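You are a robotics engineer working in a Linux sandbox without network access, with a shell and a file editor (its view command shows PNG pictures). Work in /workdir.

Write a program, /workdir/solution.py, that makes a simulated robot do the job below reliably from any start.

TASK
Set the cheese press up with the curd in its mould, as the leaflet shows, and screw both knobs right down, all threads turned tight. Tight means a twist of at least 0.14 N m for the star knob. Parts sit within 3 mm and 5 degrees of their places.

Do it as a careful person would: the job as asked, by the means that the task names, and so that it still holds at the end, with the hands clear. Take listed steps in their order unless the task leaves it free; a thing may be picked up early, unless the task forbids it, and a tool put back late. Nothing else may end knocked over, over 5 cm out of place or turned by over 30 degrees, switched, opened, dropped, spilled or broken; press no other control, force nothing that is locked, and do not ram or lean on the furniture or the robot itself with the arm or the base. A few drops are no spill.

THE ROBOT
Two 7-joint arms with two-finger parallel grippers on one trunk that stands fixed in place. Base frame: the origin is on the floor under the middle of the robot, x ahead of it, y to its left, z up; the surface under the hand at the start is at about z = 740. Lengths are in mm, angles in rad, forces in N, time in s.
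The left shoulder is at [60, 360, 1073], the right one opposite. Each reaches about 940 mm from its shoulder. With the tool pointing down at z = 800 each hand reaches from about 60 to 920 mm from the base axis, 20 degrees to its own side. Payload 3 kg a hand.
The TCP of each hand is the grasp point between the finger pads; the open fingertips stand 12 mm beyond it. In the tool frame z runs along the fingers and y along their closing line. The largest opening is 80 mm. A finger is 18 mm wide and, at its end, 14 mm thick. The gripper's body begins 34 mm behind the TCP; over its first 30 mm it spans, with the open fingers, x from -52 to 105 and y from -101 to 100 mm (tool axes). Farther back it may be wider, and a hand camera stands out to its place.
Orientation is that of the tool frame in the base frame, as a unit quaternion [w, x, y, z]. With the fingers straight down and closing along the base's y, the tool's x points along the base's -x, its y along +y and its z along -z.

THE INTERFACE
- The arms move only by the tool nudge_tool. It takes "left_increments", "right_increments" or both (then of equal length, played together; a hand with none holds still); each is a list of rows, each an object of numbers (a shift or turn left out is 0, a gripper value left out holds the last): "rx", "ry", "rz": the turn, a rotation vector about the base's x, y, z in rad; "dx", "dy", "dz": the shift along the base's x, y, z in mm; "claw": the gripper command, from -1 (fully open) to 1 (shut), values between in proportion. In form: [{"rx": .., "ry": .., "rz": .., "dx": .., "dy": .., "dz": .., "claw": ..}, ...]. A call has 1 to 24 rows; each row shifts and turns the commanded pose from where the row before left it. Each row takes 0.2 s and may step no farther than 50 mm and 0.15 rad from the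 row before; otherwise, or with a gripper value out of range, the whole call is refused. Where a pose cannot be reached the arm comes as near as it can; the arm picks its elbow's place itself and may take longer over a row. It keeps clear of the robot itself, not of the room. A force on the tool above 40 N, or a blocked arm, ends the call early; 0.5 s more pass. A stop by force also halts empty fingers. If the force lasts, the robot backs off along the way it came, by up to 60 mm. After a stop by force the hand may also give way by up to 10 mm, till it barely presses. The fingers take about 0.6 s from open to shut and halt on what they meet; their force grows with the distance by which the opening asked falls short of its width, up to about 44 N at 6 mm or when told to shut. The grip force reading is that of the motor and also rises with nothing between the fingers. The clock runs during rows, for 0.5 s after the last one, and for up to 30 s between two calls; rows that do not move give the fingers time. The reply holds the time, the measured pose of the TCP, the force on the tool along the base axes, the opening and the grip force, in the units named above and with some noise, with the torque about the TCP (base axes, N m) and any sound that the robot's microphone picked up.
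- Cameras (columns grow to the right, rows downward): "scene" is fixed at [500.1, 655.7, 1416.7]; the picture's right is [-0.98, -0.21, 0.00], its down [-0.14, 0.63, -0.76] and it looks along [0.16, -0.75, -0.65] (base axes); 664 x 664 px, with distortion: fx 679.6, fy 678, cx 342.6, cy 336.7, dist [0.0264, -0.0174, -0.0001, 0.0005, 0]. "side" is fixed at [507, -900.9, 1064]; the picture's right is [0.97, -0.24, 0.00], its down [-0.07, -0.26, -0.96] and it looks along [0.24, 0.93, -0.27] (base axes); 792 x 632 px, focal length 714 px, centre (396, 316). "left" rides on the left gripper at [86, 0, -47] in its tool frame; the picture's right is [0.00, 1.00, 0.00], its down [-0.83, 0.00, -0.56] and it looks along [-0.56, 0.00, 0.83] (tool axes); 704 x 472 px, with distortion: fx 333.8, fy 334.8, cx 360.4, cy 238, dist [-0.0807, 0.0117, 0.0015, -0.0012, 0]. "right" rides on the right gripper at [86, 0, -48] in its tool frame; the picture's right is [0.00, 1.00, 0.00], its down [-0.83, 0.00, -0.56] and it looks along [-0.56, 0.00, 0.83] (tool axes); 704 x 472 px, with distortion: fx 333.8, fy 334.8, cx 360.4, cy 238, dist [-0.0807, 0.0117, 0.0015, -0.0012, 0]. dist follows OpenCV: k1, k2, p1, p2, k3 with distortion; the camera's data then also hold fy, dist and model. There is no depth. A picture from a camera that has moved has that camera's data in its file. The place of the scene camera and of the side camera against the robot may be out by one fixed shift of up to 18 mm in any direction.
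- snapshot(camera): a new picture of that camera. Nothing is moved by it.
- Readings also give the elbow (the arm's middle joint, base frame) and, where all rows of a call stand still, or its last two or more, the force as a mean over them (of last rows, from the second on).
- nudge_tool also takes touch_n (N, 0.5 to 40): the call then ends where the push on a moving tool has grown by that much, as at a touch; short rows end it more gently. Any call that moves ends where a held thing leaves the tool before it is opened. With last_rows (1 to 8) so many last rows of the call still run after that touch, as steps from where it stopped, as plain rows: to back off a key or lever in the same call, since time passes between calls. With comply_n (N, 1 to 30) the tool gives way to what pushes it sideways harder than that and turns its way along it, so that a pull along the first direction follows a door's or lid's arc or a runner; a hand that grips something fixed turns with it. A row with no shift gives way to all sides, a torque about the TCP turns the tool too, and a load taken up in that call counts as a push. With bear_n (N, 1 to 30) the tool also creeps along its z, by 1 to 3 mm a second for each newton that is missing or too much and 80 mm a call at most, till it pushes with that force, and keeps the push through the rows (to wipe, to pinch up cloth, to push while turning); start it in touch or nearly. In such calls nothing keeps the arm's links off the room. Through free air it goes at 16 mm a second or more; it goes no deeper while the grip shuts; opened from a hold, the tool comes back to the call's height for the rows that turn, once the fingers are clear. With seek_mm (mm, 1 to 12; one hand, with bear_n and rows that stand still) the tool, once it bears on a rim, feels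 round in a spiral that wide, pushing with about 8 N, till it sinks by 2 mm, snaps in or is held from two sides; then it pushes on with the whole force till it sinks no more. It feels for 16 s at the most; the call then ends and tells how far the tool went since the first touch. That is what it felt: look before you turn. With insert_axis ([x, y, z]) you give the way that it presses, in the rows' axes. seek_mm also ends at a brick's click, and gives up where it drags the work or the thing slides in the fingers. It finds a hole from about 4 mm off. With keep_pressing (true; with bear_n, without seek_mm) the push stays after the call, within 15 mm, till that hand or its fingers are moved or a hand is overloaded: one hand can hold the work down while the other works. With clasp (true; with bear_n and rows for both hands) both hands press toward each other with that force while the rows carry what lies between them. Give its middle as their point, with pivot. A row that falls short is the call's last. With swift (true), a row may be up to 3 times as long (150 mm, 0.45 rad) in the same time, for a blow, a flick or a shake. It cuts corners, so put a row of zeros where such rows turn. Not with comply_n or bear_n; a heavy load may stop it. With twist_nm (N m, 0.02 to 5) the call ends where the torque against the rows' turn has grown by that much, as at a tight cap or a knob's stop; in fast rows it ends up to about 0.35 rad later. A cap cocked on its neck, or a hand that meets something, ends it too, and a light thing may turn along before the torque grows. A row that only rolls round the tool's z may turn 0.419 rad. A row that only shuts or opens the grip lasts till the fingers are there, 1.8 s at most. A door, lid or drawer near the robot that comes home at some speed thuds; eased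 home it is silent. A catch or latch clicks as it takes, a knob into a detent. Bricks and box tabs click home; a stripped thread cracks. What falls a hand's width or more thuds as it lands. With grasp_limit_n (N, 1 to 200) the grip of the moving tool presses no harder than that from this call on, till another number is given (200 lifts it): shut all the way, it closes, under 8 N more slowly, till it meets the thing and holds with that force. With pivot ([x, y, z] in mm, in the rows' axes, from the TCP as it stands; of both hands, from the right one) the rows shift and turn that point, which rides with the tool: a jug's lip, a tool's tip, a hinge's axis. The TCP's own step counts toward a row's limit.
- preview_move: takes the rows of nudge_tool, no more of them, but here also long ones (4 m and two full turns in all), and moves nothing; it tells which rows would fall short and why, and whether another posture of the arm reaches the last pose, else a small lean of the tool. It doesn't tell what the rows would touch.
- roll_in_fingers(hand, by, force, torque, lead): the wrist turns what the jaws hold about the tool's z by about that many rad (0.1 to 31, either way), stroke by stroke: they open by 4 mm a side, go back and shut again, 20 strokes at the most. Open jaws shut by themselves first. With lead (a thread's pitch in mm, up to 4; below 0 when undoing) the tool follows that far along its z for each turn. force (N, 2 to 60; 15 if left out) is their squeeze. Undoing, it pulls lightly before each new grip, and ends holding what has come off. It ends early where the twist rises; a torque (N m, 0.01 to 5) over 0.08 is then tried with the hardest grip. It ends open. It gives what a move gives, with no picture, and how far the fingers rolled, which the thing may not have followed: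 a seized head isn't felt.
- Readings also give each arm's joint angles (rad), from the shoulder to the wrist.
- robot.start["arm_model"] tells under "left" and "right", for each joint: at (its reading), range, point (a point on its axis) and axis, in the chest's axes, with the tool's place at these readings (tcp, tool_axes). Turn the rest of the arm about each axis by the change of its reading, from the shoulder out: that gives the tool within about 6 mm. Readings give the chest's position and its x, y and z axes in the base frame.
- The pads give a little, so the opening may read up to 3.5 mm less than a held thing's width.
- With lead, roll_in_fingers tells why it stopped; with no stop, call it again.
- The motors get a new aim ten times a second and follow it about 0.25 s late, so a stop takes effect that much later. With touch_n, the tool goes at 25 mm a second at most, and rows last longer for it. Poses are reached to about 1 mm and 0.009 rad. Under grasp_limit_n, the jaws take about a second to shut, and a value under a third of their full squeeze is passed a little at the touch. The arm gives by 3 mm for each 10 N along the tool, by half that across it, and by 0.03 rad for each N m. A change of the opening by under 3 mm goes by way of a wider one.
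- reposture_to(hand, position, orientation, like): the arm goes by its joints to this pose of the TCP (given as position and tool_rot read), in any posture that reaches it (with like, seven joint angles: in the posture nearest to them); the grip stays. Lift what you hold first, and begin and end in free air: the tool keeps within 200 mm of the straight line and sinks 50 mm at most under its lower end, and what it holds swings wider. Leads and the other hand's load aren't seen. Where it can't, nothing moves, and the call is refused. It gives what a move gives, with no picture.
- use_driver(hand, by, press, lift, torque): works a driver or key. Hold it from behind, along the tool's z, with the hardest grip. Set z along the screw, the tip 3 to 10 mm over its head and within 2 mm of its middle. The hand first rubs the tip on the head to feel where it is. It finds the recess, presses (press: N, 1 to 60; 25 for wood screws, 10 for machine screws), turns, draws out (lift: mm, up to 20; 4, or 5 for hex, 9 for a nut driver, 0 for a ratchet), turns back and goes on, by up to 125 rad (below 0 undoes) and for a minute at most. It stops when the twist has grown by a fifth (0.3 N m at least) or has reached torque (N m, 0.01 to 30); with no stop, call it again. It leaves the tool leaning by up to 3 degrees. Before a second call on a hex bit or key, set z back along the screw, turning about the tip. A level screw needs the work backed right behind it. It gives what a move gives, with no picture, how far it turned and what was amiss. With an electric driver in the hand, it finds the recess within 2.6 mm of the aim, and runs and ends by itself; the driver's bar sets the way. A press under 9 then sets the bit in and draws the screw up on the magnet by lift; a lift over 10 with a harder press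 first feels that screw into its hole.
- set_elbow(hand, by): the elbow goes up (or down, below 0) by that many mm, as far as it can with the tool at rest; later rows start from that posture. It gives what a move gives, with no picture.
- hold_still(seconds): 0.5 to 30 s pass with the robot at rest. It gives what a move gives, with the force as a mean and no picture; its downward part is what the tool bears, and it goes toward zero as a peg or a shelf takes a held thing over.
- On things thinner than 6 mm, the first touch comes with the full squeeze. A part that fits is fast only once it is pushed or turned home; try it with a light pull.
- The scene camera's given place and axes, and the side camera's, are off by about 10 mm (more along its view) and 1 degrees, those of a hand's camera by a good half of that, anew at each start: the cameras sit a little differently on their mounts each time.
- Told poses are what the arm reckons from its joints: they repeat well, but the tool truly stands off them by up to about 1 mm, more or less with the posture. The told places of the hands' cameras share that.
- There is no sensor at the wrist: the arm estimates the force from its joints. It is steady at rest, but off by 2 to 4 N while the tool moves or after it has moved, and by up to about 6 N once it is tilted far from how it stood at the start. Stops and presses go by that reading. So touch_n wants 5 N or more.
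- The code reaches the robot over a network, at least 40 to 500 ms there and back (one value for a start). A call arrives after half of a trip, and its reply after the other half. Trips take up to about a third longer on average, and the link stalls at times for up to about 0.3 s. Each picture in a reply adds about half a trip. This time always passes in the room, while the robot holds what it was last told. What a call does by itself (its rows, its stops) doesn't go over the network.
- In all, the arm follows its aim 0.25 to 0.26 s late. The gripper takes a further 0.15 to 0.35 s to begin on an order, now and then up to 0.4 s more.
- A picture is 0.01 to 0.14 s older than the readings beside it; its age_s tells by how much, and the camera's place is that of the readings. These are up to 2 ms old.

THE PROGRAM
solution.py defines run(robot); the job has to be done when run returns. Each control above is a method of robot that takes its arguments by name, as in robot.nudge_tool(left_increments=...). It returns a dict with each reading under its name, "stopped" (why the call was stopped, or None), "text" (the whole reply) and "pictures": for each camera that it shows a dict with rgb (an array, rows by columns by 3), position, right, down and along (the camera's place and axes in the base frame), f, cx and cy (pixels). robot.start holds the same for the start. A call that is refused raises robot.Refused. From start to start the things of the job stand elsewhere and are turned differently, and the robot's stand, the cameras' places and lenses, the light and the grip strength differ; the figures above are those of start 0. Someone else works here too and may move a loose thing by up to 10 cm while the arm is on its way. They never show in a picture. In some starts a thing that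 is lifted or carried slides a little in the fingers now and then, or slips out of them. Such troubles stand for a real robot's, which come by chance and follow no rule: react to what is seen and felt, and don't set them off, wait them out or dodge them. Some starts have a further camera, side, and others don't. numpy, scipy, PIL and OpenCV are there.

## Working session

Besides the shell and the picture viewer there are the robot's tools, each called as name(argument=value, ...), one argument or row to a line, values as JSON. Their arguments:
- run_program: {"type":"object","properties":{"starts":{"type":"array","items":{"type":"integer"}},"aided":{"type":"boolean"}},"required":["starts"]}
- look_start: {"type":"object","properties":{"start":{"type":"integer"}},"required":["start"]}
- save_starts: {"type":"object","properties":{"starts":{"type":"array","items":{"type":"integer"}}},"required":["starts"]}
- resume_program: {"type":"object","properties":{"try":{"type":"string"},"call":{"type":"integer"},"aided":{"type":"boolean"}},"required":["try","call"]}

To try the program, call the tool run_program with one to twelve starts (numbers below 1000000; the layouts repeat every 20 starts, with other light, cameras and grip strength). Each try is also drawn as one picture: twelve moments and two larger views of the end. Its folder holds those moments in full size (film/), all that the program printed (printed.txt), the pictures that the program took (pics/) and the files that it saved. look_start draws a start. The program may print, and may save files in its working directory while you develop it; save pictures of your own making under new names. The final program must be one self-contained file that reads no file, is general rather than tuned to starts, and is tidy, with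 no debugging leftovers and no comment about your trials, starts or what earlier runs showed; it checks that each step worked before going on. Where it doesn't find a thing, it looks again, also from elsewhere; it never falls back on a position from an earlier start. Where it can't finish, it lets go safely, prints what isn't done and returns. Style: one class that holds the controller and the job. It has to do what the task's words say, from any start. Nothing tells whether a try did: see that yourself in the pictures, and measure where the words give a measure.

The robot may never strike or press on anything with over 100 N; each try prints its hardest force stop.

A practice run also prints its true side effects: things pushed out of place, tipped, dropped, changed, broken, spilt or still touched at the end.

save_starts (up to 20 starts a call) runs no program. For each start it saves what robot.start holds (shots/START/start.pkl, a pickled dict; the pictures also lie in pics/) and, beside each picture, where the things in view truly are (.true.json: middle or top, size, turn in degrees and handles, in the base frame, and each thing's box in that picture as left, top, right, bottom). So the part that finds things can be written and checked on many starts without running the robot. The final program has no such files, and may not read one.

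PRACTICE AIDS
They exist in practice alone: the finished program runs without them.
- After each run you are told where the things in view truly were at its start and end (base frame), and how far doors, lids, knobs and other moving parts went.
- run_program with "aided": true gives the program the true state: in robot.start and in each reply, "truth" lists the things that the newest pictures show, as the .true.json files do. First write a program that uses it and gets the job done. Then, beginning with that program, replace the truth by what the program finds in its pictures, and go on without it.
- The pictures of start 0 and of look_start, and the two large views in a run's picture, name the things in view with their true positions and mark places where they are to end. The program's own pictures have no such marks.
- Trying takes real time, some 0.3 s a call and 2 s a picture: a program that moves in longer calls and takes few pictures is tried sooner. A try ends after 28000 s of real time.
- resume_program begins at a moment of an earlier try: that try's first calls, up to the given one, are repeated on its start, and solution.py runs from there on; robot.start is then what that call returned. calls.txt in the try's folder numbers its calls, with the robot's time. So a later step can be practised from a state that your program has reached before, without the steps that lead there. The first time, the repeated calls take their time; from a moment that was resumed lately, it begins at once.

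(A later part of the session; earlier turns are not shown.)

```bash
cd /workdir && cat src/d_detect.py
```

```text
# ---------------------------------------------------------------- finding things on the table

TABLE, BOARD = 740.0, 7.7
AREA = (520.0, 1040.0, -700.0, 660.0)
CELL = 1.6
PARTS = {"tray": 1, "mould": 1, "curd": 1, "follower": 1, "pusher": 1, "oak bar": 1, "spring": 2, "red bar": 1,
         "collar": 2, "knob": 2}
GROUNDS = ("base", "square board", "peg board")
FLAT = ("tray", "oak bar", "red bar")
ROUND = ("mould", "curd", "follower", "pusher", "spring", "collar")
EITHER_WAY_UP = ("mould", "curd", "pusher", "spring", "collar")

# Against the bare table: log brightness, log red over green, log green over blue; then how far brightness strays.
COLOURS = {
    "base": (-0.29, -0.29, -0.40, 0.35), "tray": (0.15, -0.25, -0.34, 0.7), "mould": (0.45, -0.21, -0.33, 0.4),
    "curd": (0.41, -0.17, -0.11, 0.25), "follower": (0.07, -0.63, -0.68, 0.4), "pusher": (-0.03, 0.05, 0.01, 0.3),
    "oak bar": (-0.2, 0.06, 0.04, 0.3), "spring": (-0.25, -0.63, 0.0, 0.5), "red bar": (-0.35, 0.62, -0.27, 0.4),
    "collar": (-0.2, 0.01, 0.62, 0.6), "knob": (-0.65, -0.26, -0.38, 0.45), "square board": (0.19, -0.11, -0.12, 0.25),
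    "peg board": (0.19, -0.11, -0.12, 0.25), "leaflet": (0.35, -0.21, -0.33, 0.4), "table": (0.0, 0.0, 0.0, 0.35),
}


def stance(kind, pose):
    """The pose, shifted so that the part's middle is over the origin and its lowest point is level with it."""
    shape = SHAPES[kind]
    return shift(*-carry(pose, shape.height / 2 * Z)[:2], -carry(pose, shape.skin)[:, 2].min()) @ pose


def rest(level, turns=1, span=math.pi, pose=shift(), basin=0):
    """A way to lie: with its clearest outline at that level, and tried at so many headings.
    A part comes to lie so if it is let go tipped by less than the basin, in degrees, from that pose."""
    return Record(level=level, pose=pose, basin=basin * DEG, tip=angle_between(pose[:3, 2], Z),
                  headings=(np.arange(turns) - turns // 2) * span / turns)


def fallen(kind, tip, level, turns, span=math.pi, basin=8):
    return rest(level, turns, span, stance(kind, turn(tip * DEG * Y)), basin)


# The first way is the right one; parts that have slipped from the fingers may lie in the others.
RESTS = {
    "base": [rest(22, 60)], "tray": [rest(16, 24, 2 * math.pi, basin=55)],
    "oak bar": [rest(18, 60, basin=40)], "red bar": [rest(12, 60, basin=40)],
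    "mould": [rest(64, basin=32), fallen("mould", 90, 38, 18)],
    "curd": [rest(46, basin=32), fallen("curd", 90, 32, 18)],
    "follower": [rest(7, basin=72), fallen("follower", 137, 22, 24, 2 * math.pi)],
    "pusher": [rest(35, basin=32), fallen("pusher", 90, 25, 18)],
    "spring": [rest(28, basin=20), fallen("spring", 90, 9, 15)],
    "collar": [rest(9, basin=45), fallen("collar", 90, 13, 12)],
    "knob": [rest(18, 4, math.pi / 3, basin=28), fallen("knob", 45, 16, 18, 2 * math.pi, 15),
             fallen("knob", 90, 28, 18, 2 * math.pi, 16), fallen("knob", 180, 11, 4, math.pi / 3)],
    "square board": [rest(8, 30, math.pi / 2)], "peg board": [rest(8, 60)],
    "leaflet": [rest(2, 21, 0.5, shift(z=2) @ turn(-57 * DEG * Y))],
}


def log_colour(image):
    logs = np.log(np.maximum(cv2.transform(image, np.linalg.inv(OPPONENT)), 0) + 6)
    return cv2.transform(logs, np.array([[1 / 3, 1 / 3, 1 / 3], [1, -1, 0], [0, 1, -1]]))


def likeness(colour, kind):
    """From 0 to 1, how much these colours, taken against the table's, are those of the kind."""
    *mean, stray = COLOURS[kind]
    spread = 0.055 + 0.16 * math.hypot(*mean[1:])
    return np.exp(-0.5 * (((colour - np.float32(mean)) / np.float32([stray, spread, spread])) ** 2).sum(-1))


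def fingers_in(view):
    """The fingers and their pose in the camera's frame."""
    return fingers(view.opening), inverse(view.camera) @ view.tool


def beside_fingers(view):
    """A mask of the pixels that the fingers leave free."""
    mask = np.ones(view.image.shape[:2], np.uint8)
    shape, pose = fingers_in(view)
    for low, high in shape.boxes:
        corners = project(view, carry(pose, list(itertools.product(*zip(low - 1.5, high + 1.5)))))
        cv2.fillConvexPoly(mask, cv2.convexHull(corners.astype(np.int32)), 0)
    return mask


def from_above(view, height):
    """The picture redrawn on a level plane, with the weight that each cell of it deserves."""
    x, y = np.meshgrid(*[np.arange(low + 1.5 * CELL, high, 4 * CELL) for low, high in (AREA[:2], AREA[2:])])
    points = carry(inverse(view.camera), np.stack([x, y, height + 0 * x], -1))
    weight = (points[..., 2] > 0.5 * np.abs(points[..., :2]).max(-1)) * (300 / np.linalg.norm(points, axis=-1)) ** 4
    pixels, weight = (cv2.resize(a.astype(np.float32), None, fx=4, fy=4) for a in (project(view, points), weight))
    free = cv2.remap(beside_fingers(view), pixels, None, cv2.INTER_NEAREST)
    return sample(view, pixels), np.minimum(weight, 2) * cv2.erode(free, np.ones((3, 3), np.uint8))


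def table_colour(views):
    """The colour of the bare table in these pictures: the middle one of their wood colours."""
    colours = np.vstack([log_colour(image)[weight > 0.2] for image, weight in (from_above(view, TABLE) for view in views)])
    return np.median(colours[(colours[:, 1] > 0.12) & (colours[:, 2] > 0.15)], 0)


def plan_view(views, kind, height):
    """What the views agree on in a level plane: the direction of its edges, and where it has the kind's colour."""
    edges, colour, total = 0.0, 0.0, 0.02
    for view in views:
        image, weight = from_above(view, height)
        dx, dy = (cv2.Sobel(image, cv2.CV_32F, k, 1 - k) / (8 * (image[..., :1] + 30)) for k in (1, 0))
        xx, yy, xy = (dx * dx).sum(-1), (dy * dy).sum(-1), (dx * dy).sum(-1)
        edges = edges + np.stack([xx - yy, 2 * xy]) * weight / (xx + yy + 0.03 ** 2)
        colour = colour + likeness(log_colour(image) - view.table, kind) * weight
        total = total + weight
    return Record(edges=edges / total, colour=colour / total)


def stencil(points, values, half):
    grid = np.zeros((2 * half + 1, 2 * half + 1), np.float32)
    cells = np.clip(np.rint(points[:, :2] / CELL).astype(int) + half, 0, 2 * half)
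    np.add.at(grid, (cells[:, 1], cells[:, 0]), values / len(points))
    return grid


def guesses(kind, way, views, ground, count):
    """The poses at which the outline and the colour of a shape that lies that way best meet the plan view."""
    shape, pose, plan = SHAPES[kind], way.pose, plan_view(views, kind, ground + way.level)
    eye = carry(inverse(pose), 1e4 * Z)
    edges = edges_from(shape, eye)
    edges = edges[~hidden(shape, edges[:, :3], eye)]
    points, tangents, face = carry(pose, edges[:, :3]), edges[:, 3:] @ pose[:3, :3].T, carry(pose, shape.skin[::3])
    near = (np.abs(points[:, 2] - way.level) < 7) & (np.abs(tangents[:, 2]) < 0.9)
    points, tangents, face = points[near], tangents[near], face[np.abs(face[:, 2] - way.level - 19) < 21]
    reach, scores = np.linalg.norm(np.vstack([points, face])[:, :2], axis=1).max(), []
    half, plain = int(reach / CELL) + 7, kind in PARTS and way.tip > 0  # A plain outline must also stand out.

    def meeting(image, weights):
        return cv2.filter2D(image, -1, weights, borderType=cv2.BORDER_CONSTANT)

    for angle in way.headings:
        border, inside = carry(turn(angle * Z), points), stencil(carry(turn(angle * Z), face), 1.0, half)
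        double = 2 * (np.arctan2(tangents[:, 0], -tangents[:, 1]) + angle)
        outline = sum(meeting(channel, stencil(border, values, half) - plain * values.mean() * inside)
                      for channel, values in zip(plan.edges, (np.cos(double), np.sin(double))))
        filling = meeting(plan.colour, inside - 0.7 * plain * stencil(circle(reach + 8, 0), 1.0, half))
        scores.append(np.maximum(outline, 0) * np.maximum(filling, 0))
    best, found = np.max(scores, 0), []
    for _ in range(count):
        row, column = np.unravel_index(best.argmax(), best.shape)
        angle = way.headings[np.argmax([score[row, column] for score in scores])]
        place = shift(AREA[0] + CELL * column, AREA[2] + CELL * row, ground)
        found.append((float(best[row, column]), place @ turn(angle * Z) @ pose))
        cv2.circle(best, (int(column), int(row)), int(min(shape.radius, 25) / CELL) + 2, 0, -1)
    return found


def thing_sight(view, shape, pose, others=(), first=0):
    """A shape in a view, behind the fingers and other things; six parameters from the first on move it."""
    back = inverse(view.camera)
    blockers = [fingers_in(view)] + [(SHAPES[other.kind], back @ other.pose) for other in others]
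    return Record(view=view, shape=shape, blockers=blockers, depends=range(first, first + 6),
                  pose=lambda change: back @ nudged(pose, change[first:first + 6]))


def showing(views, kind, pose):
    """The views that show this thing best."""
    def distance(view):
        middle = carry(inverse(view.camera) @ pose, SHAPES[kind].height / 2 * Z)
        inside = middle[2] > 20 and in_picture(view, project(view, middle), -SHAPES[kind].radius / 2)
        return np.linalg.norm(middle) if inside else math.inf
    ranked = sorted(views, key=distance)
    return [view for view in ranked[:5] if distance(view) < min(650, 1.7 * distance(ranked[0]) + 150)]


def colour_share(sights, kind):
    """How much the visible surface of the sighted thing has the colour of its kind."""
    shares = []
    for sight in sights:
        pose, shape = sight.pose(np.zeros(6)), sight.shape
        skin = shape.skin[::len(shape.skin) // 300]
        points = carry(pose, skin[~hidden(shape, skin, inverse(pose)[:3, 3])])
        pixels = project(sight.view, points)
        keep = in_picture(sight.view, pixels) & (points[:, 2] > 20)
        for other, where in sight.blockers:
            keep &= ~hidden(other, carry(inverse(where), points), inverse(where)[:3, 3], 0.4)
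        if keep.any():
            shares.append(likeness(log_colour(sample(sight.view, pixels[None, keep]))[0] - sight.view.table, kind))
    return float(np.concatenate(shares).mean()) if shares else 0.0


def ground_under(points, others):
    """The height of the table, a board or the base's plate at these points."""
    heights = np.full(len(points), TABLE)
    for other in others:
        if other.kind in GROUNDS:
            (_, high), = SHAPES[other.kind].boxes
            inside = (np.abs(carry(inverse(other.pose), points)[:, :2]) < high[:2]).all(1)
            heights[inside] = np.maximum(heights[inside], TABLE + high[2])
    return heights


def resting(kind, way, pose, others, sway):
    """How a thing that lies that way, with its outline about where the pose has it, rests on the ground.
    Over an edge it tips as if its weight were shifted by sway."""
    seen = carry(pose @ inverse(way.pose), way.level * Z)
    level = turn(heading(pose @ inverse(way.pose)) * Z)
    skin = carry(level @ way.pose, SHAPES[kind].skin[::3])
    skin, lean = skin[skin[:, 2] < skin[:, 2].min() + 8], np.eye(4)
    lowest, slope = skin[:, 2].min(), 0 if way.tip else 0.55
    for _ in range(2):
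        foot = seen - way.level * lean[:3, 2]
        needed = ground_under(skin + foot, others) - skin[:, 2] + lowest
        plane = linprog([1, *sway], -np.c_[np.ones(len(skin)), skin[:, :2]], -needed,
                        bounds=[(None, None), (-slope, slope), (-slope, slope)]).x
        lean = turn_between(Z, [-plane[1], -plane[2], 1])
    return shift(*(seen - way.level * lean[:3, 2])[:2], plane[0]) @ lean @ level @ way.pose


def way_of(kind, pose):
    return min(RESTS[kind], key=lambda way: abs(way.pose[2, 2] - pose[2, 2]))


def leans(way, pose):
    return (pose @ inverse(way.pose))[2, 2] < 0.9995


def tray_heading(views, pose):
    """The tray's pose, turned about its axis to where its spout and its pins show best."""
    turned = [pose @ turn(angle * DEG * Z) for angle in range(-27, 28, 3)]
    fits = [fit([thing_sight(view, TRAY_MARKS, one) for view in views], [0.3, 0.3, 0.2, 0, 0, 0.03]) for one in turned]
    best = np.argmax([share for _, share in fits])
    return turned[best] @ turn(fits[best][0][5] * Z)


def settle(kind, pose, views, others=(), slack=3.0):
    """Fits a thing to the views: resting on the ground or, where that shows clearly better, leaning freely."""
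    shape, views, way, seeds = SHAPES[kind], showing(views, kind, pose), way_of(kind, pose), []
    for x, y in ((0, 0), (2, 2), (-2, 2), (-2, -2), (2, -2)) if kind in PARTS else ():
        seed = resting(kind, way, shift(-x, -y) @ pose, others, (3 * x, 3 * y))
        if all(np.abs(difference(seed, other)[2:] * (0.5, 30, 30, 0)).max() > 1 for other in seeds):
            seeds.append(seed)
    if not seeds or pose[2, 3] > seeds[0][2, 3] + 10 or leans(way, pose):
        seeds.append(pose)
    if kind == "knob" and 0 < way.tip < 3:  # On its rim it rolls like a wheel.
        seeds = [seed @ turn(angle * DEG * Z) for seed in seeds[::max(1, len(seeds) - 1)] for angle in (0, 30, 15, 45)]
    spin = 0.0 if kind in ROUND and pose[2, 2] > 0.7 else min(0.15, 2 * slack / shape.radius)
    blockers, tried = [other for other in others if other.kind == "base" or other.pose[2, 3] > TABLE + DECK], []

    def attempt(seed, rise, lean, tries, handicap):
        sights = [thing_sight(view, shape, seed, blockers) for view in views]
        change, share = fit_widely(sights, np.array([slack, slack, rise, lean, lean, spin]), tries, 0.62)
        share *= abs(angle_between(nudged(seed, change)[:3, 2], Z) - way.tip) < max(way.basin + 0.1, 0.4)
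        tried.append((share - handicap, share, nudged(seed, change)))

    for seed in seeds:
        attempt(seed, *((1.2, 0.03) if leans(way, seed) and kind in PARTS else (0.7, 0.003)), 2, 0.01 * min(len(tried), 3))
    if kind in PARTS and not way.tip and 0.3 < max(entry[1] for entry in tried) < 0.6:
        attempt(max(tried, key=lambda entry: entry[0])[2], 4, min(0.15, 9 / shape.radius), 3, 0.1)
    _, share, pose = max(tried, key=lambda entry: entry[0])
    if kind == "tray":
        pose, share = fit_standing(views, kind, tray_heading(views, pose), blockers, [1, 1, 0.5, 0.005, 0.005, 0.01], 1)
    colour = colour_share([thing_sight(view, shape, pose, blockers) for view in views], kind)
    return Record(kind=kind, pose=pose, share=share, colour=colour, score=share * math.sqrt(colour))


def sure(thing):
    return thing.share > 0.42 and thing.colour > (0.03 if thing.share > 0.6 else 0.1)


def overlap(thing, other):
    """Whether two things would stand in the same place."""
    middle = carry(inverse(other.pose) @ thing.pose, SHAPES[thing.kind].height / 2 * Z)
    if other.kind == "leaflet":
        return abs(middle[1]) < SHAPES["leaflet"].radius and middle[2] < 14
    reach = np.clip(max(SHAPES[thing.kind].radius, SHAPES[other.kind].radius), 14, 20)
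    return np.linalg.norm(middle - SHAPES[other.kind].height / 2 * Z) < reach and (thing.kind in PARTS) == (other.kind in PARTS)


def distinct(things, others):
    """The things that stand neither where an earlier one does, nor where one of the others does."""
    kept = []
    for thing in things:
        if not any(overlap(thing, other) for other in [*kept, *others]):
            kept.append(thing)
    return kept


def detect(kind, views, count, others, way=0, grounds=(0, BOARD)):
    """So many of the likeliest things of a kind that lie that way in the views, best first, apart from the others."""
    found = []
    for ground in grounds if kind in PARTS else (0,):
        found += guesses(kind, RESTS[kind][way], views, TABLE + ground, 8 if kind in PARTS else 1)
    things = []
    for likelihood, pose in sorted(found, key=lambda guess: -guess[0]):
        clear = [thing for thing in things if thing.share > 0.55 and thing.colour > 0.15]
        if len(clear) >= count or len(things) >= 8 or likelihood < (0.02 if way else 0.04):
            break
        if not any(overlap(Record(kind=kind, pose=pose), other) for other in [*clear, *others]):
            things.append(settle(kind, pose, views, others))
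    return distinct(sorted(things, key=lambda thing: -thing.score), others)[:count]


def propped(guess, views, others):
    """A flat part at about the place of a guess, with one side propped up on something."""
    kind, views, level = guess.kind, showing(views, guess.kind, guess.pose), turn(heading(guess.pose) * Z)
    x, y, _ = carry(guess.pose, SHAPES[kind].height / 2 * Z)
    foot = shift(x, y, ground_under(np.array([[x, y, TABLE]]), others)[0])
    if kind == "tray":
        leans = [turn(tip * DEG * side[:3, 0]) for tip in (15, 30, 45) for side in FULL_CIRCLE[::4]]
    else:
        leans = [turn(tip * DEG * level[:3, 1]) for tip in range(-32, 33, 4)]

    def best(poses, spread):
        return max((fit_standing(views[:3], kind, pose, [], spread, 2, 0) for pose in poses), key=lambda entry: entry[1])[0]

    pose = best([foot @ stance(kind, lean @ level) for lean in leans], [5, 5, 4, 0.1, 0.1, 0.05])
    if kind == "tray":
        pose = best(pose @ FULL_CIRCLE[::2], [1.5, 1.5, 1.5, 0.02, 0.02, 0.1])
    return settle(kind, pose, views, others)


def detect_anyhow(kind, views, others):
    """The likeliest things of a kind, best first, whichever way they lie."""
    found = [thing for way in range(len(RESTS[kind])) for thing in detect(kind, views, 2, others, way, (0, BOARD, DECK))]
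    for guess in list(found) if kind in FLAT else ():
        if all(thing.share < 0.58 for thing in found) and (thing := propped(guess, views, others)).share > 0.55:
            found.append(thing)
    return distinct(sorted(found, key=lambda thing: 0.02 * bool(way_of(kind, thing.pose).tip) - thing.share - sure(thing)), [])


def confirm(guess, views, others):
    """The thing that views from nearby show best at about the place of a guess."""
    found = [settle(guess.kind, guess.pose, views, others), *detect_anyhow(guess.kind, views, others)]
    return max((thing for thing in found if np.linalg.norm((thing.pose - guess.pose)[:2, 3]) < 60), key=lambda thing: thing.share)


def face_pins(base, views):
    """Turns the base round if its pins show better at the other side."""
    pins = model([circle(2.9, z, x, y, 1.0) for x, y in BASE_PINS for z in (DECK, DECK + 7)],
                 [(x, y, 0, 2.9, DECK, DECK + 8) for x, y in BASE_PINS])
    base.pose = max((base.pose, base.pose @ turn(math.pi * Z)), key=lambda pose: fit(
        [thing_sight(view, pins, pose) for view in showing(views, "base", pose)], [0.5, 0.5, 0.5, 0, 0, 0])[1])


def adjust(views, mounts, things):
    """Fits the cameras' mounts and the things' poses together to all views, and gives the mounts."""
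    first = {hand: 6 * k for k, hand in enumerate(mounts)}
    sights = [pad_sight(view, mounts[view.hand], first[view.hand]) for view in views]
    for place, thing in zip(itertools.count(6 * len(mounts), 6), things):
        for view in showing(views, thing.kind, thing.pose):
            def pose(change, view=view, thing=thing, place=place):
                camera = view.tool @ nudged(mounts[view.hand], change[first[view.hand]:][:6])
                return inverse(camera) @ nudged(thing.pose, change[place:place + 6])
            sights.append(Record(view=view, shape=SHAPES[thing.kind], blockers=[fingers_in(view)], pose=pose,
                                 depends=np.r_[first[view.hand] + np.arange(6), place + np.arange(6)]))
    spreads = [[1, 1, 1, 0.008, 0.008, 0.008]] * len(mounts)
    spreads += [[2, 2, 0.7, 0.002, 0.002, 0 if thing.kind in ROUND else 0.01] for thing in things]
    changes = fit(sights, np.ravel(spreads))[0].reshape(-1, 6)
    for thing, change in zip(things, changes[len(mounts):]):
        thing.pose = nudged(thing.pose, change)
    return {hand: nudged(mounts[hand], change) for hand, change in zip(mounts, changes)}


def clasped(kind, grip):
    """A part's pose in the tool's frame as the shut pads square it: a frame between the pads, and the part in that."""
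    pads = carry(inverse(grip), 5 * Z)
    middle = np.array([pads[0] * kind.endswith("bar"), 0, pads[2]])
    frame, axis = shift(*carry(grip, middle)), unit(grip[:3, 2] * (1, 0, 1))
    frame[:3, :3] = np.c_[np.cross(Y, axis), Y, axis]
    frame[1, 3] = math.copysign(50.5, frame[1, 3]) if kind == "tray" else 0
    spin = heading(inverse(frame) @ grip)
    if kind.endswith("bar"):
        spin = math.pi * round(spin / math.pi)
    return frame, turn(spin * Z) @ shift(*-middle)


def fit_held(view, kind, grip):
    """A held part's pose in the tool's frame and how well it shows there: as it was, unless it has clearly slid."""
    shape = COIL if kind == "spring" else SHAPES[kind]
    squash = np.diag([1, min(1, (view.opening - 0.5) / 54.2) if kind == "curd" else 1, 1, 1])
    spin = {"tray": 0.03, "knob": 0.1, "spring": 0.5}.get(kind, 0.0 if kind in ROUND else 0.006)
    spread = np.array([1.0, 0.4, 1.0, 0.03 if kind == "tray" else 0.008, 0.025, spin])

    def attempt(grip, wider, tries):
        frame, local = clasped(kind, grip)
        seen = inverse(view.camera) @ view.tool @ frame
        sight = Record(view=view, shape=shape, blockers=[fingers_in(view)], depends=range(6),
                       pose=lambda change: seen @ nudged(np.eye(4), change) @ squash @ local)
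        change, share = fit_widely([sight], spread * (wider, 1, wider, 1, wider, 1), tries, 1.0, 7 + 2 * wider)
        return frame @ nudged(np.eye(4), change) @ local, share

    def best(wider, tries):
        grips = [grip @ turn(k * math.pi / 3 * Z) for k in range(6 if kind == "spring" else 1)]
        found = max((attempt(one, wider, tries // len(grips) + 1) for one in grips), key=lambda entry: entry[1])
        if kind == "tray":
            found = inverse(view.tool) @ tray_heading([view], view.tool @ found[0]), found[1]
        return attempt(found[0], 1, 1) if kind == "tray" or wider > 1 else found

    steady, slid = best(1, 1), best(5, 30)
    found, share = slid if slid[1] > steady[1] + 0.05 else steady
    return found @ turn(-heading(inverse(grip) @ found) * (kind in ROUND) * Z), share


def fit_standing(views, kind, pose, others, spread, tries=3, enough=0.5):
    """A thing's pose near the given one, behind the others and what the hand held, and how well it shows there."""
    sights = [thing_sight(view, SHAPES[kind], pose, [*others, *view.load]) for view in views]
    change, share = fit_widely(sights, np.array(spread, float), tries, enough, 12 if tries > 1 else 0)
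    return nudged(pose, change), share


def in_sight(views, thing, others):
    """Whether enough of a thing's edges would show in these views to fit it."""
    sights = [thing_sight(view, SHAPES[thing.kind], thing.pose, [*others, *view.load]) for view in views]
    traced = linearise(sights, np.zeros(6), 5)
    return traced is not None and len(traced.places) >= 20


def fit_rod_tops(views, base, rods):
    """The base's pose, shifted so that the tops of these rods are just where the views show them."""
    sights = []
    for view, x in itertools.product(views, rods):
        sights.append(thing_sight(view, SHAPES["rod top"], base, view.load))
        sights[-1].pose = lambda change, pose=sights[-1].pose, x=x: pose(change) @ shift(x)
    change, share = fit(sights, [0.7, 0.7, 0.5, 0, 0, 0.003 * (len(rods) - 1)])
    return nudged(base, change), share
```

```bash
cd /workdir && cat src/z_debug.py tmp/ed.py tmp/rv.py tmp/e11.py; cat tmp/sim.py
```

```text
# ---------------------------------------------------------------- practice only
import pickle, time, traceback, copy, base64, zlib
np.set_printoptions(suppress=True, precision=2, linewidth=220)
_LOG = open("log.txt", "w")
_D = Record(calls=0, job=None, looks=[], t0=time.process_time())


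def _log(*a):
    print(f"[{_D.calls}]", *a, file=_LOG, flush=True)


def _fmt(pose):
    return f"{pose[:3, 3].round(1)} h{heading(pose) / DEG:.1f} t{angle_between(pose[:3, 2], Z) / DEG:.1f}"


def _dif(a, b):
    d = difference(a, b)
    return f"{d[:3].round(2)}{(d[3:] / DEG).round(1)}"


class _Spy:
    def __init__(self, robot):
        self.robot, self.start, self.Refused = robot, robot.start, robot.Refused

    def __getattr__(self, name):
        def call(**k):
            try:
                r = getattr(self.robot, name)(**k)
            except self.Refused as e:
                _log("  ! REFUSED", name, e)
                raise
            _D.calls += 1
            if name == "reposture_to":
                h = k["hand"]
                _log("  reposture", h, np.array(_D.job.reading[h + "_joint angles"]), "->", np.array(r[h + "_joint angles"]), "want", np.array(k["like"]), f"dt {r['time'] - _D.job.reading['time']:.1f}", np.subtract(r[h + "_position"], k["position"]))
            if "twist_nm" in k:
                h = "left" if "left_increments" in k else "right"
                _log("      stroke", len(k[h + "_increments"]), r[h + "_position"], "F", r[h + "_contact_force"], "T", r[h + "_ft_torque"], "w", r[h + "_grip_width"])
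            extra = [l for l in r.get("text", "").split("\n") if not l.startswith(("left", "right", "chest", "time"))]
            if name not in ("snapshot",) and (r.get("stopped") or any("heard" in l for l in extra)):
                h = "left" if "left_increments" in k or k.get("hand") == "left" else "right"
                _log("  !", name, r.get("stopped"), [l for l in extra if "heard" in l], r[h + "_position"], "F", r[h + "_contact_force"], "w", r[h + "_grip_width"])
            return r
        return call


def _wrapf(name, say):
    f = globals()[name]

    def g(*a, **k):
        r = f(*a, **k)
        _log("   ", name, say(r, *a, **k))
        return r
    globals()[name] = g


def _wrapm(name, before=None, after=None):
    f = getattr(CheesePress, name)

    def g(self, *a, **k):
        if before:
            before(self, *a, **k)
        r = f(self, *a, **k)
        if after:
            after(self, r, *a, **k)
        return r
    setattr(CheesePress, name, g)


def _state(self):
    return copy.deepcopy({k: v for k, v in vars(self).items() if k not in ("robot", "reading", "bare", "lookouts")})


def _looked(self, view, hand):
    _D.looks.append(dict(call=_D.calls, view={k: v for k, v in vars(view).items() if k != "image"}, state=_state(self)))


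def _arrived(self, r, hand, *poses, **k):
    e = difference(poses[-1], self.tool(hand))
    if (np.linalg.norm(e[:3]) > 2 or np.linalg.norm(e[3:]) > 0.02) and not self.reading["stopped"]:
        a = posture(hand, poses[-1][None])
        _log("  short", hand, _dif(poses[-1], self.tool(hand)), "goal", poses[-1][:3, 3], "stretch", a.stretch, "roll", a.roll, "q", self.reading[hand + "_joint angles"])


def _surveyed(self, r):
    for t in self.things:
        _log("   ", t.kind, _fmt(t.pose), f"{t.share:.2f} {t.colour:.2f}")
    for h, m in self.mounts.items():
        _log("   ", h, _dif(CAMERA_MOUNT, m))
    cv2.imwrite("bare.png", self.bare.reshape(MAP_SIZE).astype(np.uint8) * 255)


_settle = settle
_wrapf("fit_held", lambda r, view, kind, grip: f"{kind} {r[1]:.2f} {_dif(grip, r[0])}")
_wrapf("fit_standing", lambda r, views, kind, pose, *a, **k: f"{kind} n{len(views)} {r[1]:.2f} {_dif(pose, r[0])}")
_wrapf("fit_rod_tops", lambda r, views, base, rods: f"{r[1]:.2f} {_dif(base, r[0])}")
_wrapf("plan_move", lambda r, part, *a, **k: f"{part.kind} {r.hand} cost {r.cost:.1f} lean {math.asin(np.clip((inverse(part.pose) @ r.tool)[2, 0], -1, 1)) / DEG:.0f} open {r.opening} spot {None if r.spot is None else _fmt(r.spot)}")
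_wrapf("detect", lambda r, kind, *a, **k: f"{kind} " + "; ".join(f"{_fmt(t.pose)} {t.share:.2f} {t.colour:.2f}" for t in r)) if False else None
_wrapf("settle", lambda t, kind, pose, views, *a: f"{t.kind} n{len(views)} {_fmt(t.pose)} {t.share:.2f} {t.colour:.2f}")
_wrapf("sure", lambda r, t: f"{t.kind} {_fmt(t.pose)} {t.share:.2f} {t.colour:.2f} {r}")
_wrapm("look", after=_looked)
_wrapm("move", after=_arrived)
_wrapm("feel", after=_arrived)
_wrapm("survey", after=_surveyed)
_wrapm("shut", after=lambda self, r, hand, force: _log("    shut w", self.width(hand), "g", self.reading[hand + "_grip_force"]))
_wrapm("stroke", after=lambda self, r, hand, knob, angle, manner: _log("    stroked", np.round(r, 2), "grip", manner.grip, "after open", self.reading[hand + "_position"], self.width(hand), self.reading[hand + "_contact_force"], "knob", _fmt(knob.pose)))
_wrapm("let_go", before=lambda self, gap: _log("    let go", _fmt(inverse(self.base.pose) @ self.tool(self.held.hand) @ self.held.grip), "F", self.reading[self.held.hand + "_contact_force"]))
_wrapm("next_leg", before=lambda self: (_log(f"== {(STEPS + [('end', 0)])[len(self.fitted)]} held={bool(self.held)} t={self.reading['time']} cpu={time.process_time() - _D.t0:.0f}"), _D.looks.append(dict(call=_D.calls, state=_state(self)))))
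for _n in ("insert", "put_aside", "drag", "tow", "screw_down", "check_seated", "gather"):
    _wrapm(_n, before=lambda self, *a, _n=_n: _log("  " + _n))
_wrapm("search", before=lambda self, kind, *a: _log("  search", kind))
_wrapf("plan_tow", lambda r, *a: r and f"{r.hand} {r.x} cost {r.cost:.1f} {_dif(a[0][0].pose, r.path[-1] @ a[0][0].pose)}")
_wrapf("plan_righting", lambda r, part, *a: f"{part.kind} {_fmt(part.pose)} cost {r.cost:.1f} " + (f"{r.hand} lean {math.asin(r.tool[2, 0]) / DEG:.0f} spot {_fmt(r.spot)} stance {_fmt(r.stance)}" if r.cost < 1e9 else ""))
_wrapf("detect_anyhow", lambda r, kind, views, *a: f"{kind} n{len(views)} " + "; ".join(f"{_fmt(t.pose)} {t.share:.2f} {t.colour:.2f}" for t in r))
_wrapf("confirm", lambda t, *a: f"{t.kind} {_fmt(t.pose)} {t.share:.2f} {t.colour:.2f}")
_wrapf("plan_drag", lambda r, *a: r and f"{r.hand} {r.path[-1][:2, 3]}")
_wrapf("plan_clearing", lambda r, *a: r and f"{r.part.kind} {r.hand} {_fmt(r.spot)}")
_print = print


def print(*a, **k):
    if "file" not in k:
        _log("PRINT", *a)
    _print(*a, **k)


def run(robot):
    job = _D.job = CheesePress(_Spy(robot))
    try:
        _main(job) if "_main" in globals() else job.run()
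    except BaseException:
        print(traceback.format_exc()[-1500:])
    finally:
        _log("end t", job.reading["time"], "cpu", time.process_time() - _D.t0)
        pickle.dump(dict(looks=_D.looks, bare=None if job.bare is None else np.packbits(job.bare)), open("looks.pkl", "wb"))
def sub(f,a,b,n=1):
    s=open(f).read(); assert s.count(a)>=1,(f,a); assert n is None or s.count(a)==n,(f,a,s.count(a)); open(f,'w').write(s.replace(a,b))
B='src/b_models.py'; C='src/c_vision.py'; D='src/d_detect.py'; E='src/e_plan.py'; F='src/f_job.py'; ZZ='src/z_debug.py'
from dev import *
import json
def load_run(run):
    d=glob.glob(f'/workdir/runs/{run}*')[0]; D=pickle.load(open(d+'/looks.pkl','rb')); D['dir']=d
    if D['bare'] is not None: D['bare']=np.unpackbits(D['bare'])[:MAP_SIZE.prod()]>0
    return D
def get(D,call):
    LL=[l for l in D['looks'] if 'view' in l]; k=[l['call'] for l in LL].index(call); L=LL[k]; v=Record(**L['view'])
    F=sorted([f for f in glob.glob(f"{D['dir']}/pics/*.png") if f.endswith(('left.png','right.png'))],key=lambda f:int(os.path.basename(f).split('_')[0])); f=F[len(F)-len(LL)+k]
    v.rgb=cv2.imread(f)[:,:,::-1]; im=cv2.transform(np.asarray(v.rgb,np.float32),OPPONENT); im[...,1:]=cv2.GaussianBlur(im[...,1:],(0,0),0.7); v.image=im
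    return v,Record(**L['state'])
def state(D,call):
    return Record(**[l for l in D['looks'] if l['call']<=call][-1]['state'])
def items(v,S,only=None):
    back=inverse(v.camera); T=[]
    for t in S.things:
        pose=v.tool@S.held.grip if S.held and t is S.held.part else t.pose
        if only is None or t.kind in only: T.append((SHAPES[t.kind],back@pose))
    return [(s,p,[fingers_in(v)]+[o for o in T if o[1] is not p]) for s,p in T]
def full(v,its,gamma=0.8):
    im=(255*(v.rgb[:,:,::-1]/255.)**gamma).astype(np.uint8).copy()
    for shape,pose,bl in its:
        t=trace(v,shape,pose,bl,3)
        if t is None: continue
        ok=(t.strength*np.exp(-0.5*(t.places/0.8)**2)).max(1)
        for (x,y),o in zip(t.pixels,ok): cv2.circle(im,(int(x*16),int(y*16)),12,(0,255,0) if o>0.4 else (255,0,255),-1,cv2.LINE_AA,4)
    return im[::-1,::-1]
if __name__=='__main__':
    D=load_run(sys.argv[1]); ims=[]
    for a in sys.argv[2:]:
        raw=a.endswith('r'); v,S=get(D,int(a.rstrip('r'))); ims.append(full(v,[] if raw else items(v,S)))
    grid(ims,'tmp/m1.png',min(2,len(ims)),1.0 if len(ims)<=4 else 0.75)

# ---- experiment: let parts fall in mid-travel
import random
_rng = None
LEGS_PER_STEP = 11
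_travel, _play, _look0 = CheesePress.travel, CheesePress.play, CheesePress.look
_D.drop, _D.due, _D.truth = False, set(), []


def _t(self, hand, goal, high=False):
    k = len(self.fitted)
    if self.held and self.held.hand == hand and k in _D.due and self.held.spot is None:
        _D.due.discard(k)
        _D.drop = hand
    try:
        return _travel(self, hand, goal, high)
    finally:
        if self.held and self.held.hand == hand:
            _D.drop = False


def _p(self, hand, rows, **o):
    if _D.drop == hand and sum(abs(r.get("dx", 0)) + abs(r.get("dy", 0)) for r in rows) > 40:
        k = _rng.randrange(max(1, len(rows) - 2))
        claw = float(np.clip(1 - (self.held.width + 25) / 40, -1, 1))
        _play(self, hand, rows[:k] + [dict(r, claw=claw) for r in rows[k:k + 3]])
        _log("DROP", self.held.part.kind, k, len(rows), self.reading[hand + "_position"], "rel", _fmt(inverse(self.base.pose) @ self.tool(hand) @ self.held.grip))
        _D.drop, self.reading["stopped"] = False, "drop"
        return False
    return _play(self, hand, rows, **o)


def _sd(self, knob, x):
    self.tightened.append(knob)


CheesePress.travel, CheesePress.play, CheesePress.screw_down = _t, _p, _sd
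_snap = _Spy.__getattr__


def _ga(self, name):
    f = _snap(self, name)
    if name != "snapshot":
        return f

    def g(**k):
        r = f(**k)
        _D.truth.append((_D.calls, r.get("truth")))
        return r
    return g


_Spy.__getattr__ = _ga


def _main(job):
    global _rng
    _rng = random.Random(int(np.asarray(job.reading["pictures"]["scene"]["rgb"]).sum()))
    _D.due = set(_rng.sample(range(13), 6))
    _log("DUE", sorted(_D.due))
    try:
        job.run()
    finally:
        pickle.dump(_D.truth, open("truth.pkl", "wb"))
from plan1 import *
class Sim(CheesePress):
    def __init__(s,O,bare):
        super().__init__(Record(start={},Refused=KeyError)); s.things=list(O); s.bare=bare; s.base=[t for t in O if t.kind=='base'][0]; s.out=[]; s.stuck=False
    def take(s,part,plan):
        g=inverse(part.pose)@plan.tool
        s.out.append(f"{part.kind[:3]}:{plan.hand[0].upper()}{plan.cost:.0f}"+(f"@{plan.spot[0,3]:.0f},{plan.spot[1,3]:.0f}" if plan.spot is not None else ''))
        if plan.spot is not None: part.pose=plan.spot; return
        k,x=STEPS[len(s.fitted)]; part.pose=s.seat(k,x); s.fitted.append(part)
    def screw_down(s,knob,x): s.tightened.append(knob)
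    def drag(s,bar,plan):
        s.out.append(f"DRAG{plan.path[-1][:2,3].round()}"); bar.pose=resting(bar.kind,RESTS[bar.kind][0],plan.path[-1]@bar.pose,s.things,(0,0))
    def tow(s,plan):
        s.shift_press(plan.path[-1]@s.base.pose); s.out.append(f"TOW>{s.base.pose[:2,3].round()}{heading(s.base.pose)/DEG:.0f}")
    def forget(s,part):
        s.out.append('STUCK-'+part.kind); s.stuck=True; s.legs[9,9]=999
    def clear_away(s): pass
def sim(O,bare):
    import io
    s=Sim(O,bare)
    with contextlib.redirect_stdout(io.StringIO()): s.run()
    return len(s.tightened)==2,' '.join(o for o in s.out if '@' in o or ':' not in o or int(o.split(':')[1][1:])>9)
if __name__=='__main__':
  for s in [int(a) for a in sys.argv[1:]]:
    t0=time.time(); ok,o=sim(*world(s)); print(s,'OK' if ok else 'BAD','%.0fs'%(time.time()-t0),o,flush=True)
```

```bash
cd /workdir && grep -v "settle\|sure" runs/023_start209/log.txt | sed -n 18,70p | cut -c1-220
```

```text
[37]     collar [ 564.5 -292.7  740.1] h0.0 t0.1 0.73 0.24
[37]     knob [ 633.6 -302.5  747.6] h20.5 t0.1 0.72 0.37
[37]     knob [ 603.8 -375.2  740.3] h-31.4 t1.4 0.69 0.32
[37]     left [ 2.09 -1.92  6.34][ 0.5  0.3 -0. ]
[37]     right [ 3.22 -0.14 -5.03][-0.3 -0.   0.1]
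[37] == ('tray', 0) held=False t=55.0 cpu=40
[37]   gather
[37]     plan_clearing spring right [ 690.  -380.   747.7] h0.0 t0.0
[44]     fit_standing spring n1 0.83 [ 0. -0.  0.][-0.  0. -0.]
[47]     fit_standing spring n1 0.78 [ 0. -0. -0.][-0.  0. -0.]
[48]   short right [ 5.4  -3.04 11.59][ 0.1 -1.  -0.2] goal [ 880.9  -181.46  769.81] stretch [685.12] roll [-2.1] q [0.117, 1.211, 0.129, 1.066, -0.927, 0.375, -2.046]
[48] PRINT Setback: the right hand did not get through: it fell short
[48] == ('tray', 0) held=False t=109.0 cpu=42
[48]   gather
[48]     plan_clearing spring right [ 690.  -380.   747.7] h0.0 t0.0
[49]   short right [ -5.9    2.6  -11.81][-0.3  1.   0.4] goal [ 886.3  -184.5   921.71] stretch [662.45] roll [-2.27] q [0.058, 0.929, 0.23, 1.264, -0.859, 0.496, -2.155]
[54]     fit_standing spring n1 0.80 [ 0. -0. -0.][0. 0. 0.]
[57]     fit_standing spring n1 0.77 [ 0.  0. -0.][-0.  0. -0.]
[58]   short right [ 5.6  -2.71 12.2 ][ 0.7 -1.2 -0.5] goal [ 880.7  -181.39  768.1 ] stretch [685.34] roll [-2.1] q [0.12, 1.213, 0.119, 1.07, -0.92, 0.36, -2.033]
[58] PRINT Setback: the right hand did not get through: it fell short
[58] == ('tray', 0) held=False t=127.0 cpu=43
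[58]   gather
[58]     plan_clearing None
[58]     plan_tow right 80.0 cost 0.0 [-73.28  28.65  -0.25][ -0.   -0.  -31.5]
[58]   tow
[59]   short right [ -5.6    2.5  -13.44][-0.4  1.   0.4] goal [ 886.3  -184.1   922.44] stretch [661.78] roll [-2.26] q [0.061, 0.929, 0.222, 1.265, -0.853, 0.482, -2.149]
[64]     fit_standing base n1 0.77 [-1.33 -1.18  0.01][-0.1 -0.  -1.2]
[64]     fit_rod_tops 0.84 [0.34 0.06 0.22][0. 0. 0.]
[64]     fit_rod_tops 0.57 [-1.63  0.28  0.7 ][-0. -0. -0.]
[66]     shut w 7.3 g 42.9
[72]     fit_standing base n1 0.37 [ 0.05 -2.28 -0.12][ 0.  -0.   0.1]
[72]     fit_standing base n1 0.77 [ 9.47 -3.79 -0.04][-0.   0.1 -7.6]
[72] == ('tray', 0) held=False t=164.6 cpu=53
[72]     plan_move tray left cost 13.2 lean -20 open 17 spot [690.  180.  747.7] h180.0 t0.0
[81]     fit_standing tray n1 0.76 [-0.  0.  0.][0.  0.  0.2]
[81]     fit_standing tray n1 0.76 [0. 0. 0.][0. 0. 0.]
[84]     fit_standing tray n2 0.71 [-0.  0.  0.][0.  0.  0.2]
[84]     fit_standing tray n1 0.66 [0. 0. 0.][ 0.  0. -0.]
[86]     shut w 3.8 g 42.8
[89]     fit_held tray 0.75 [-3.04 -0.37 -8.1 ][ -7.9   0.3 -22.7]
[89] == ('tray', 0) held=True t=199.9 cpu=59
[90]   put_aside
[90] PRINT Setback: there is no place to put the tray
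[90] == ('tray', 0) held=True t=202.8 cpu=59
[91]   put_aside
[91] PRINT Setback: there is no place to put the tray
[91] == ('tray', 0) held=True t=204.3 cpu=60
[92]   put_aside
[92] PRINT Setback: there is no place to put the tray
[92] == ('tray', 0) held=True t=206.3 cpu=60
[93]   put_aside
[93] PRINT Setback: there is no place to put the tray
[93] == ('tray', 0) held=True t=208.1 cpu=61
```

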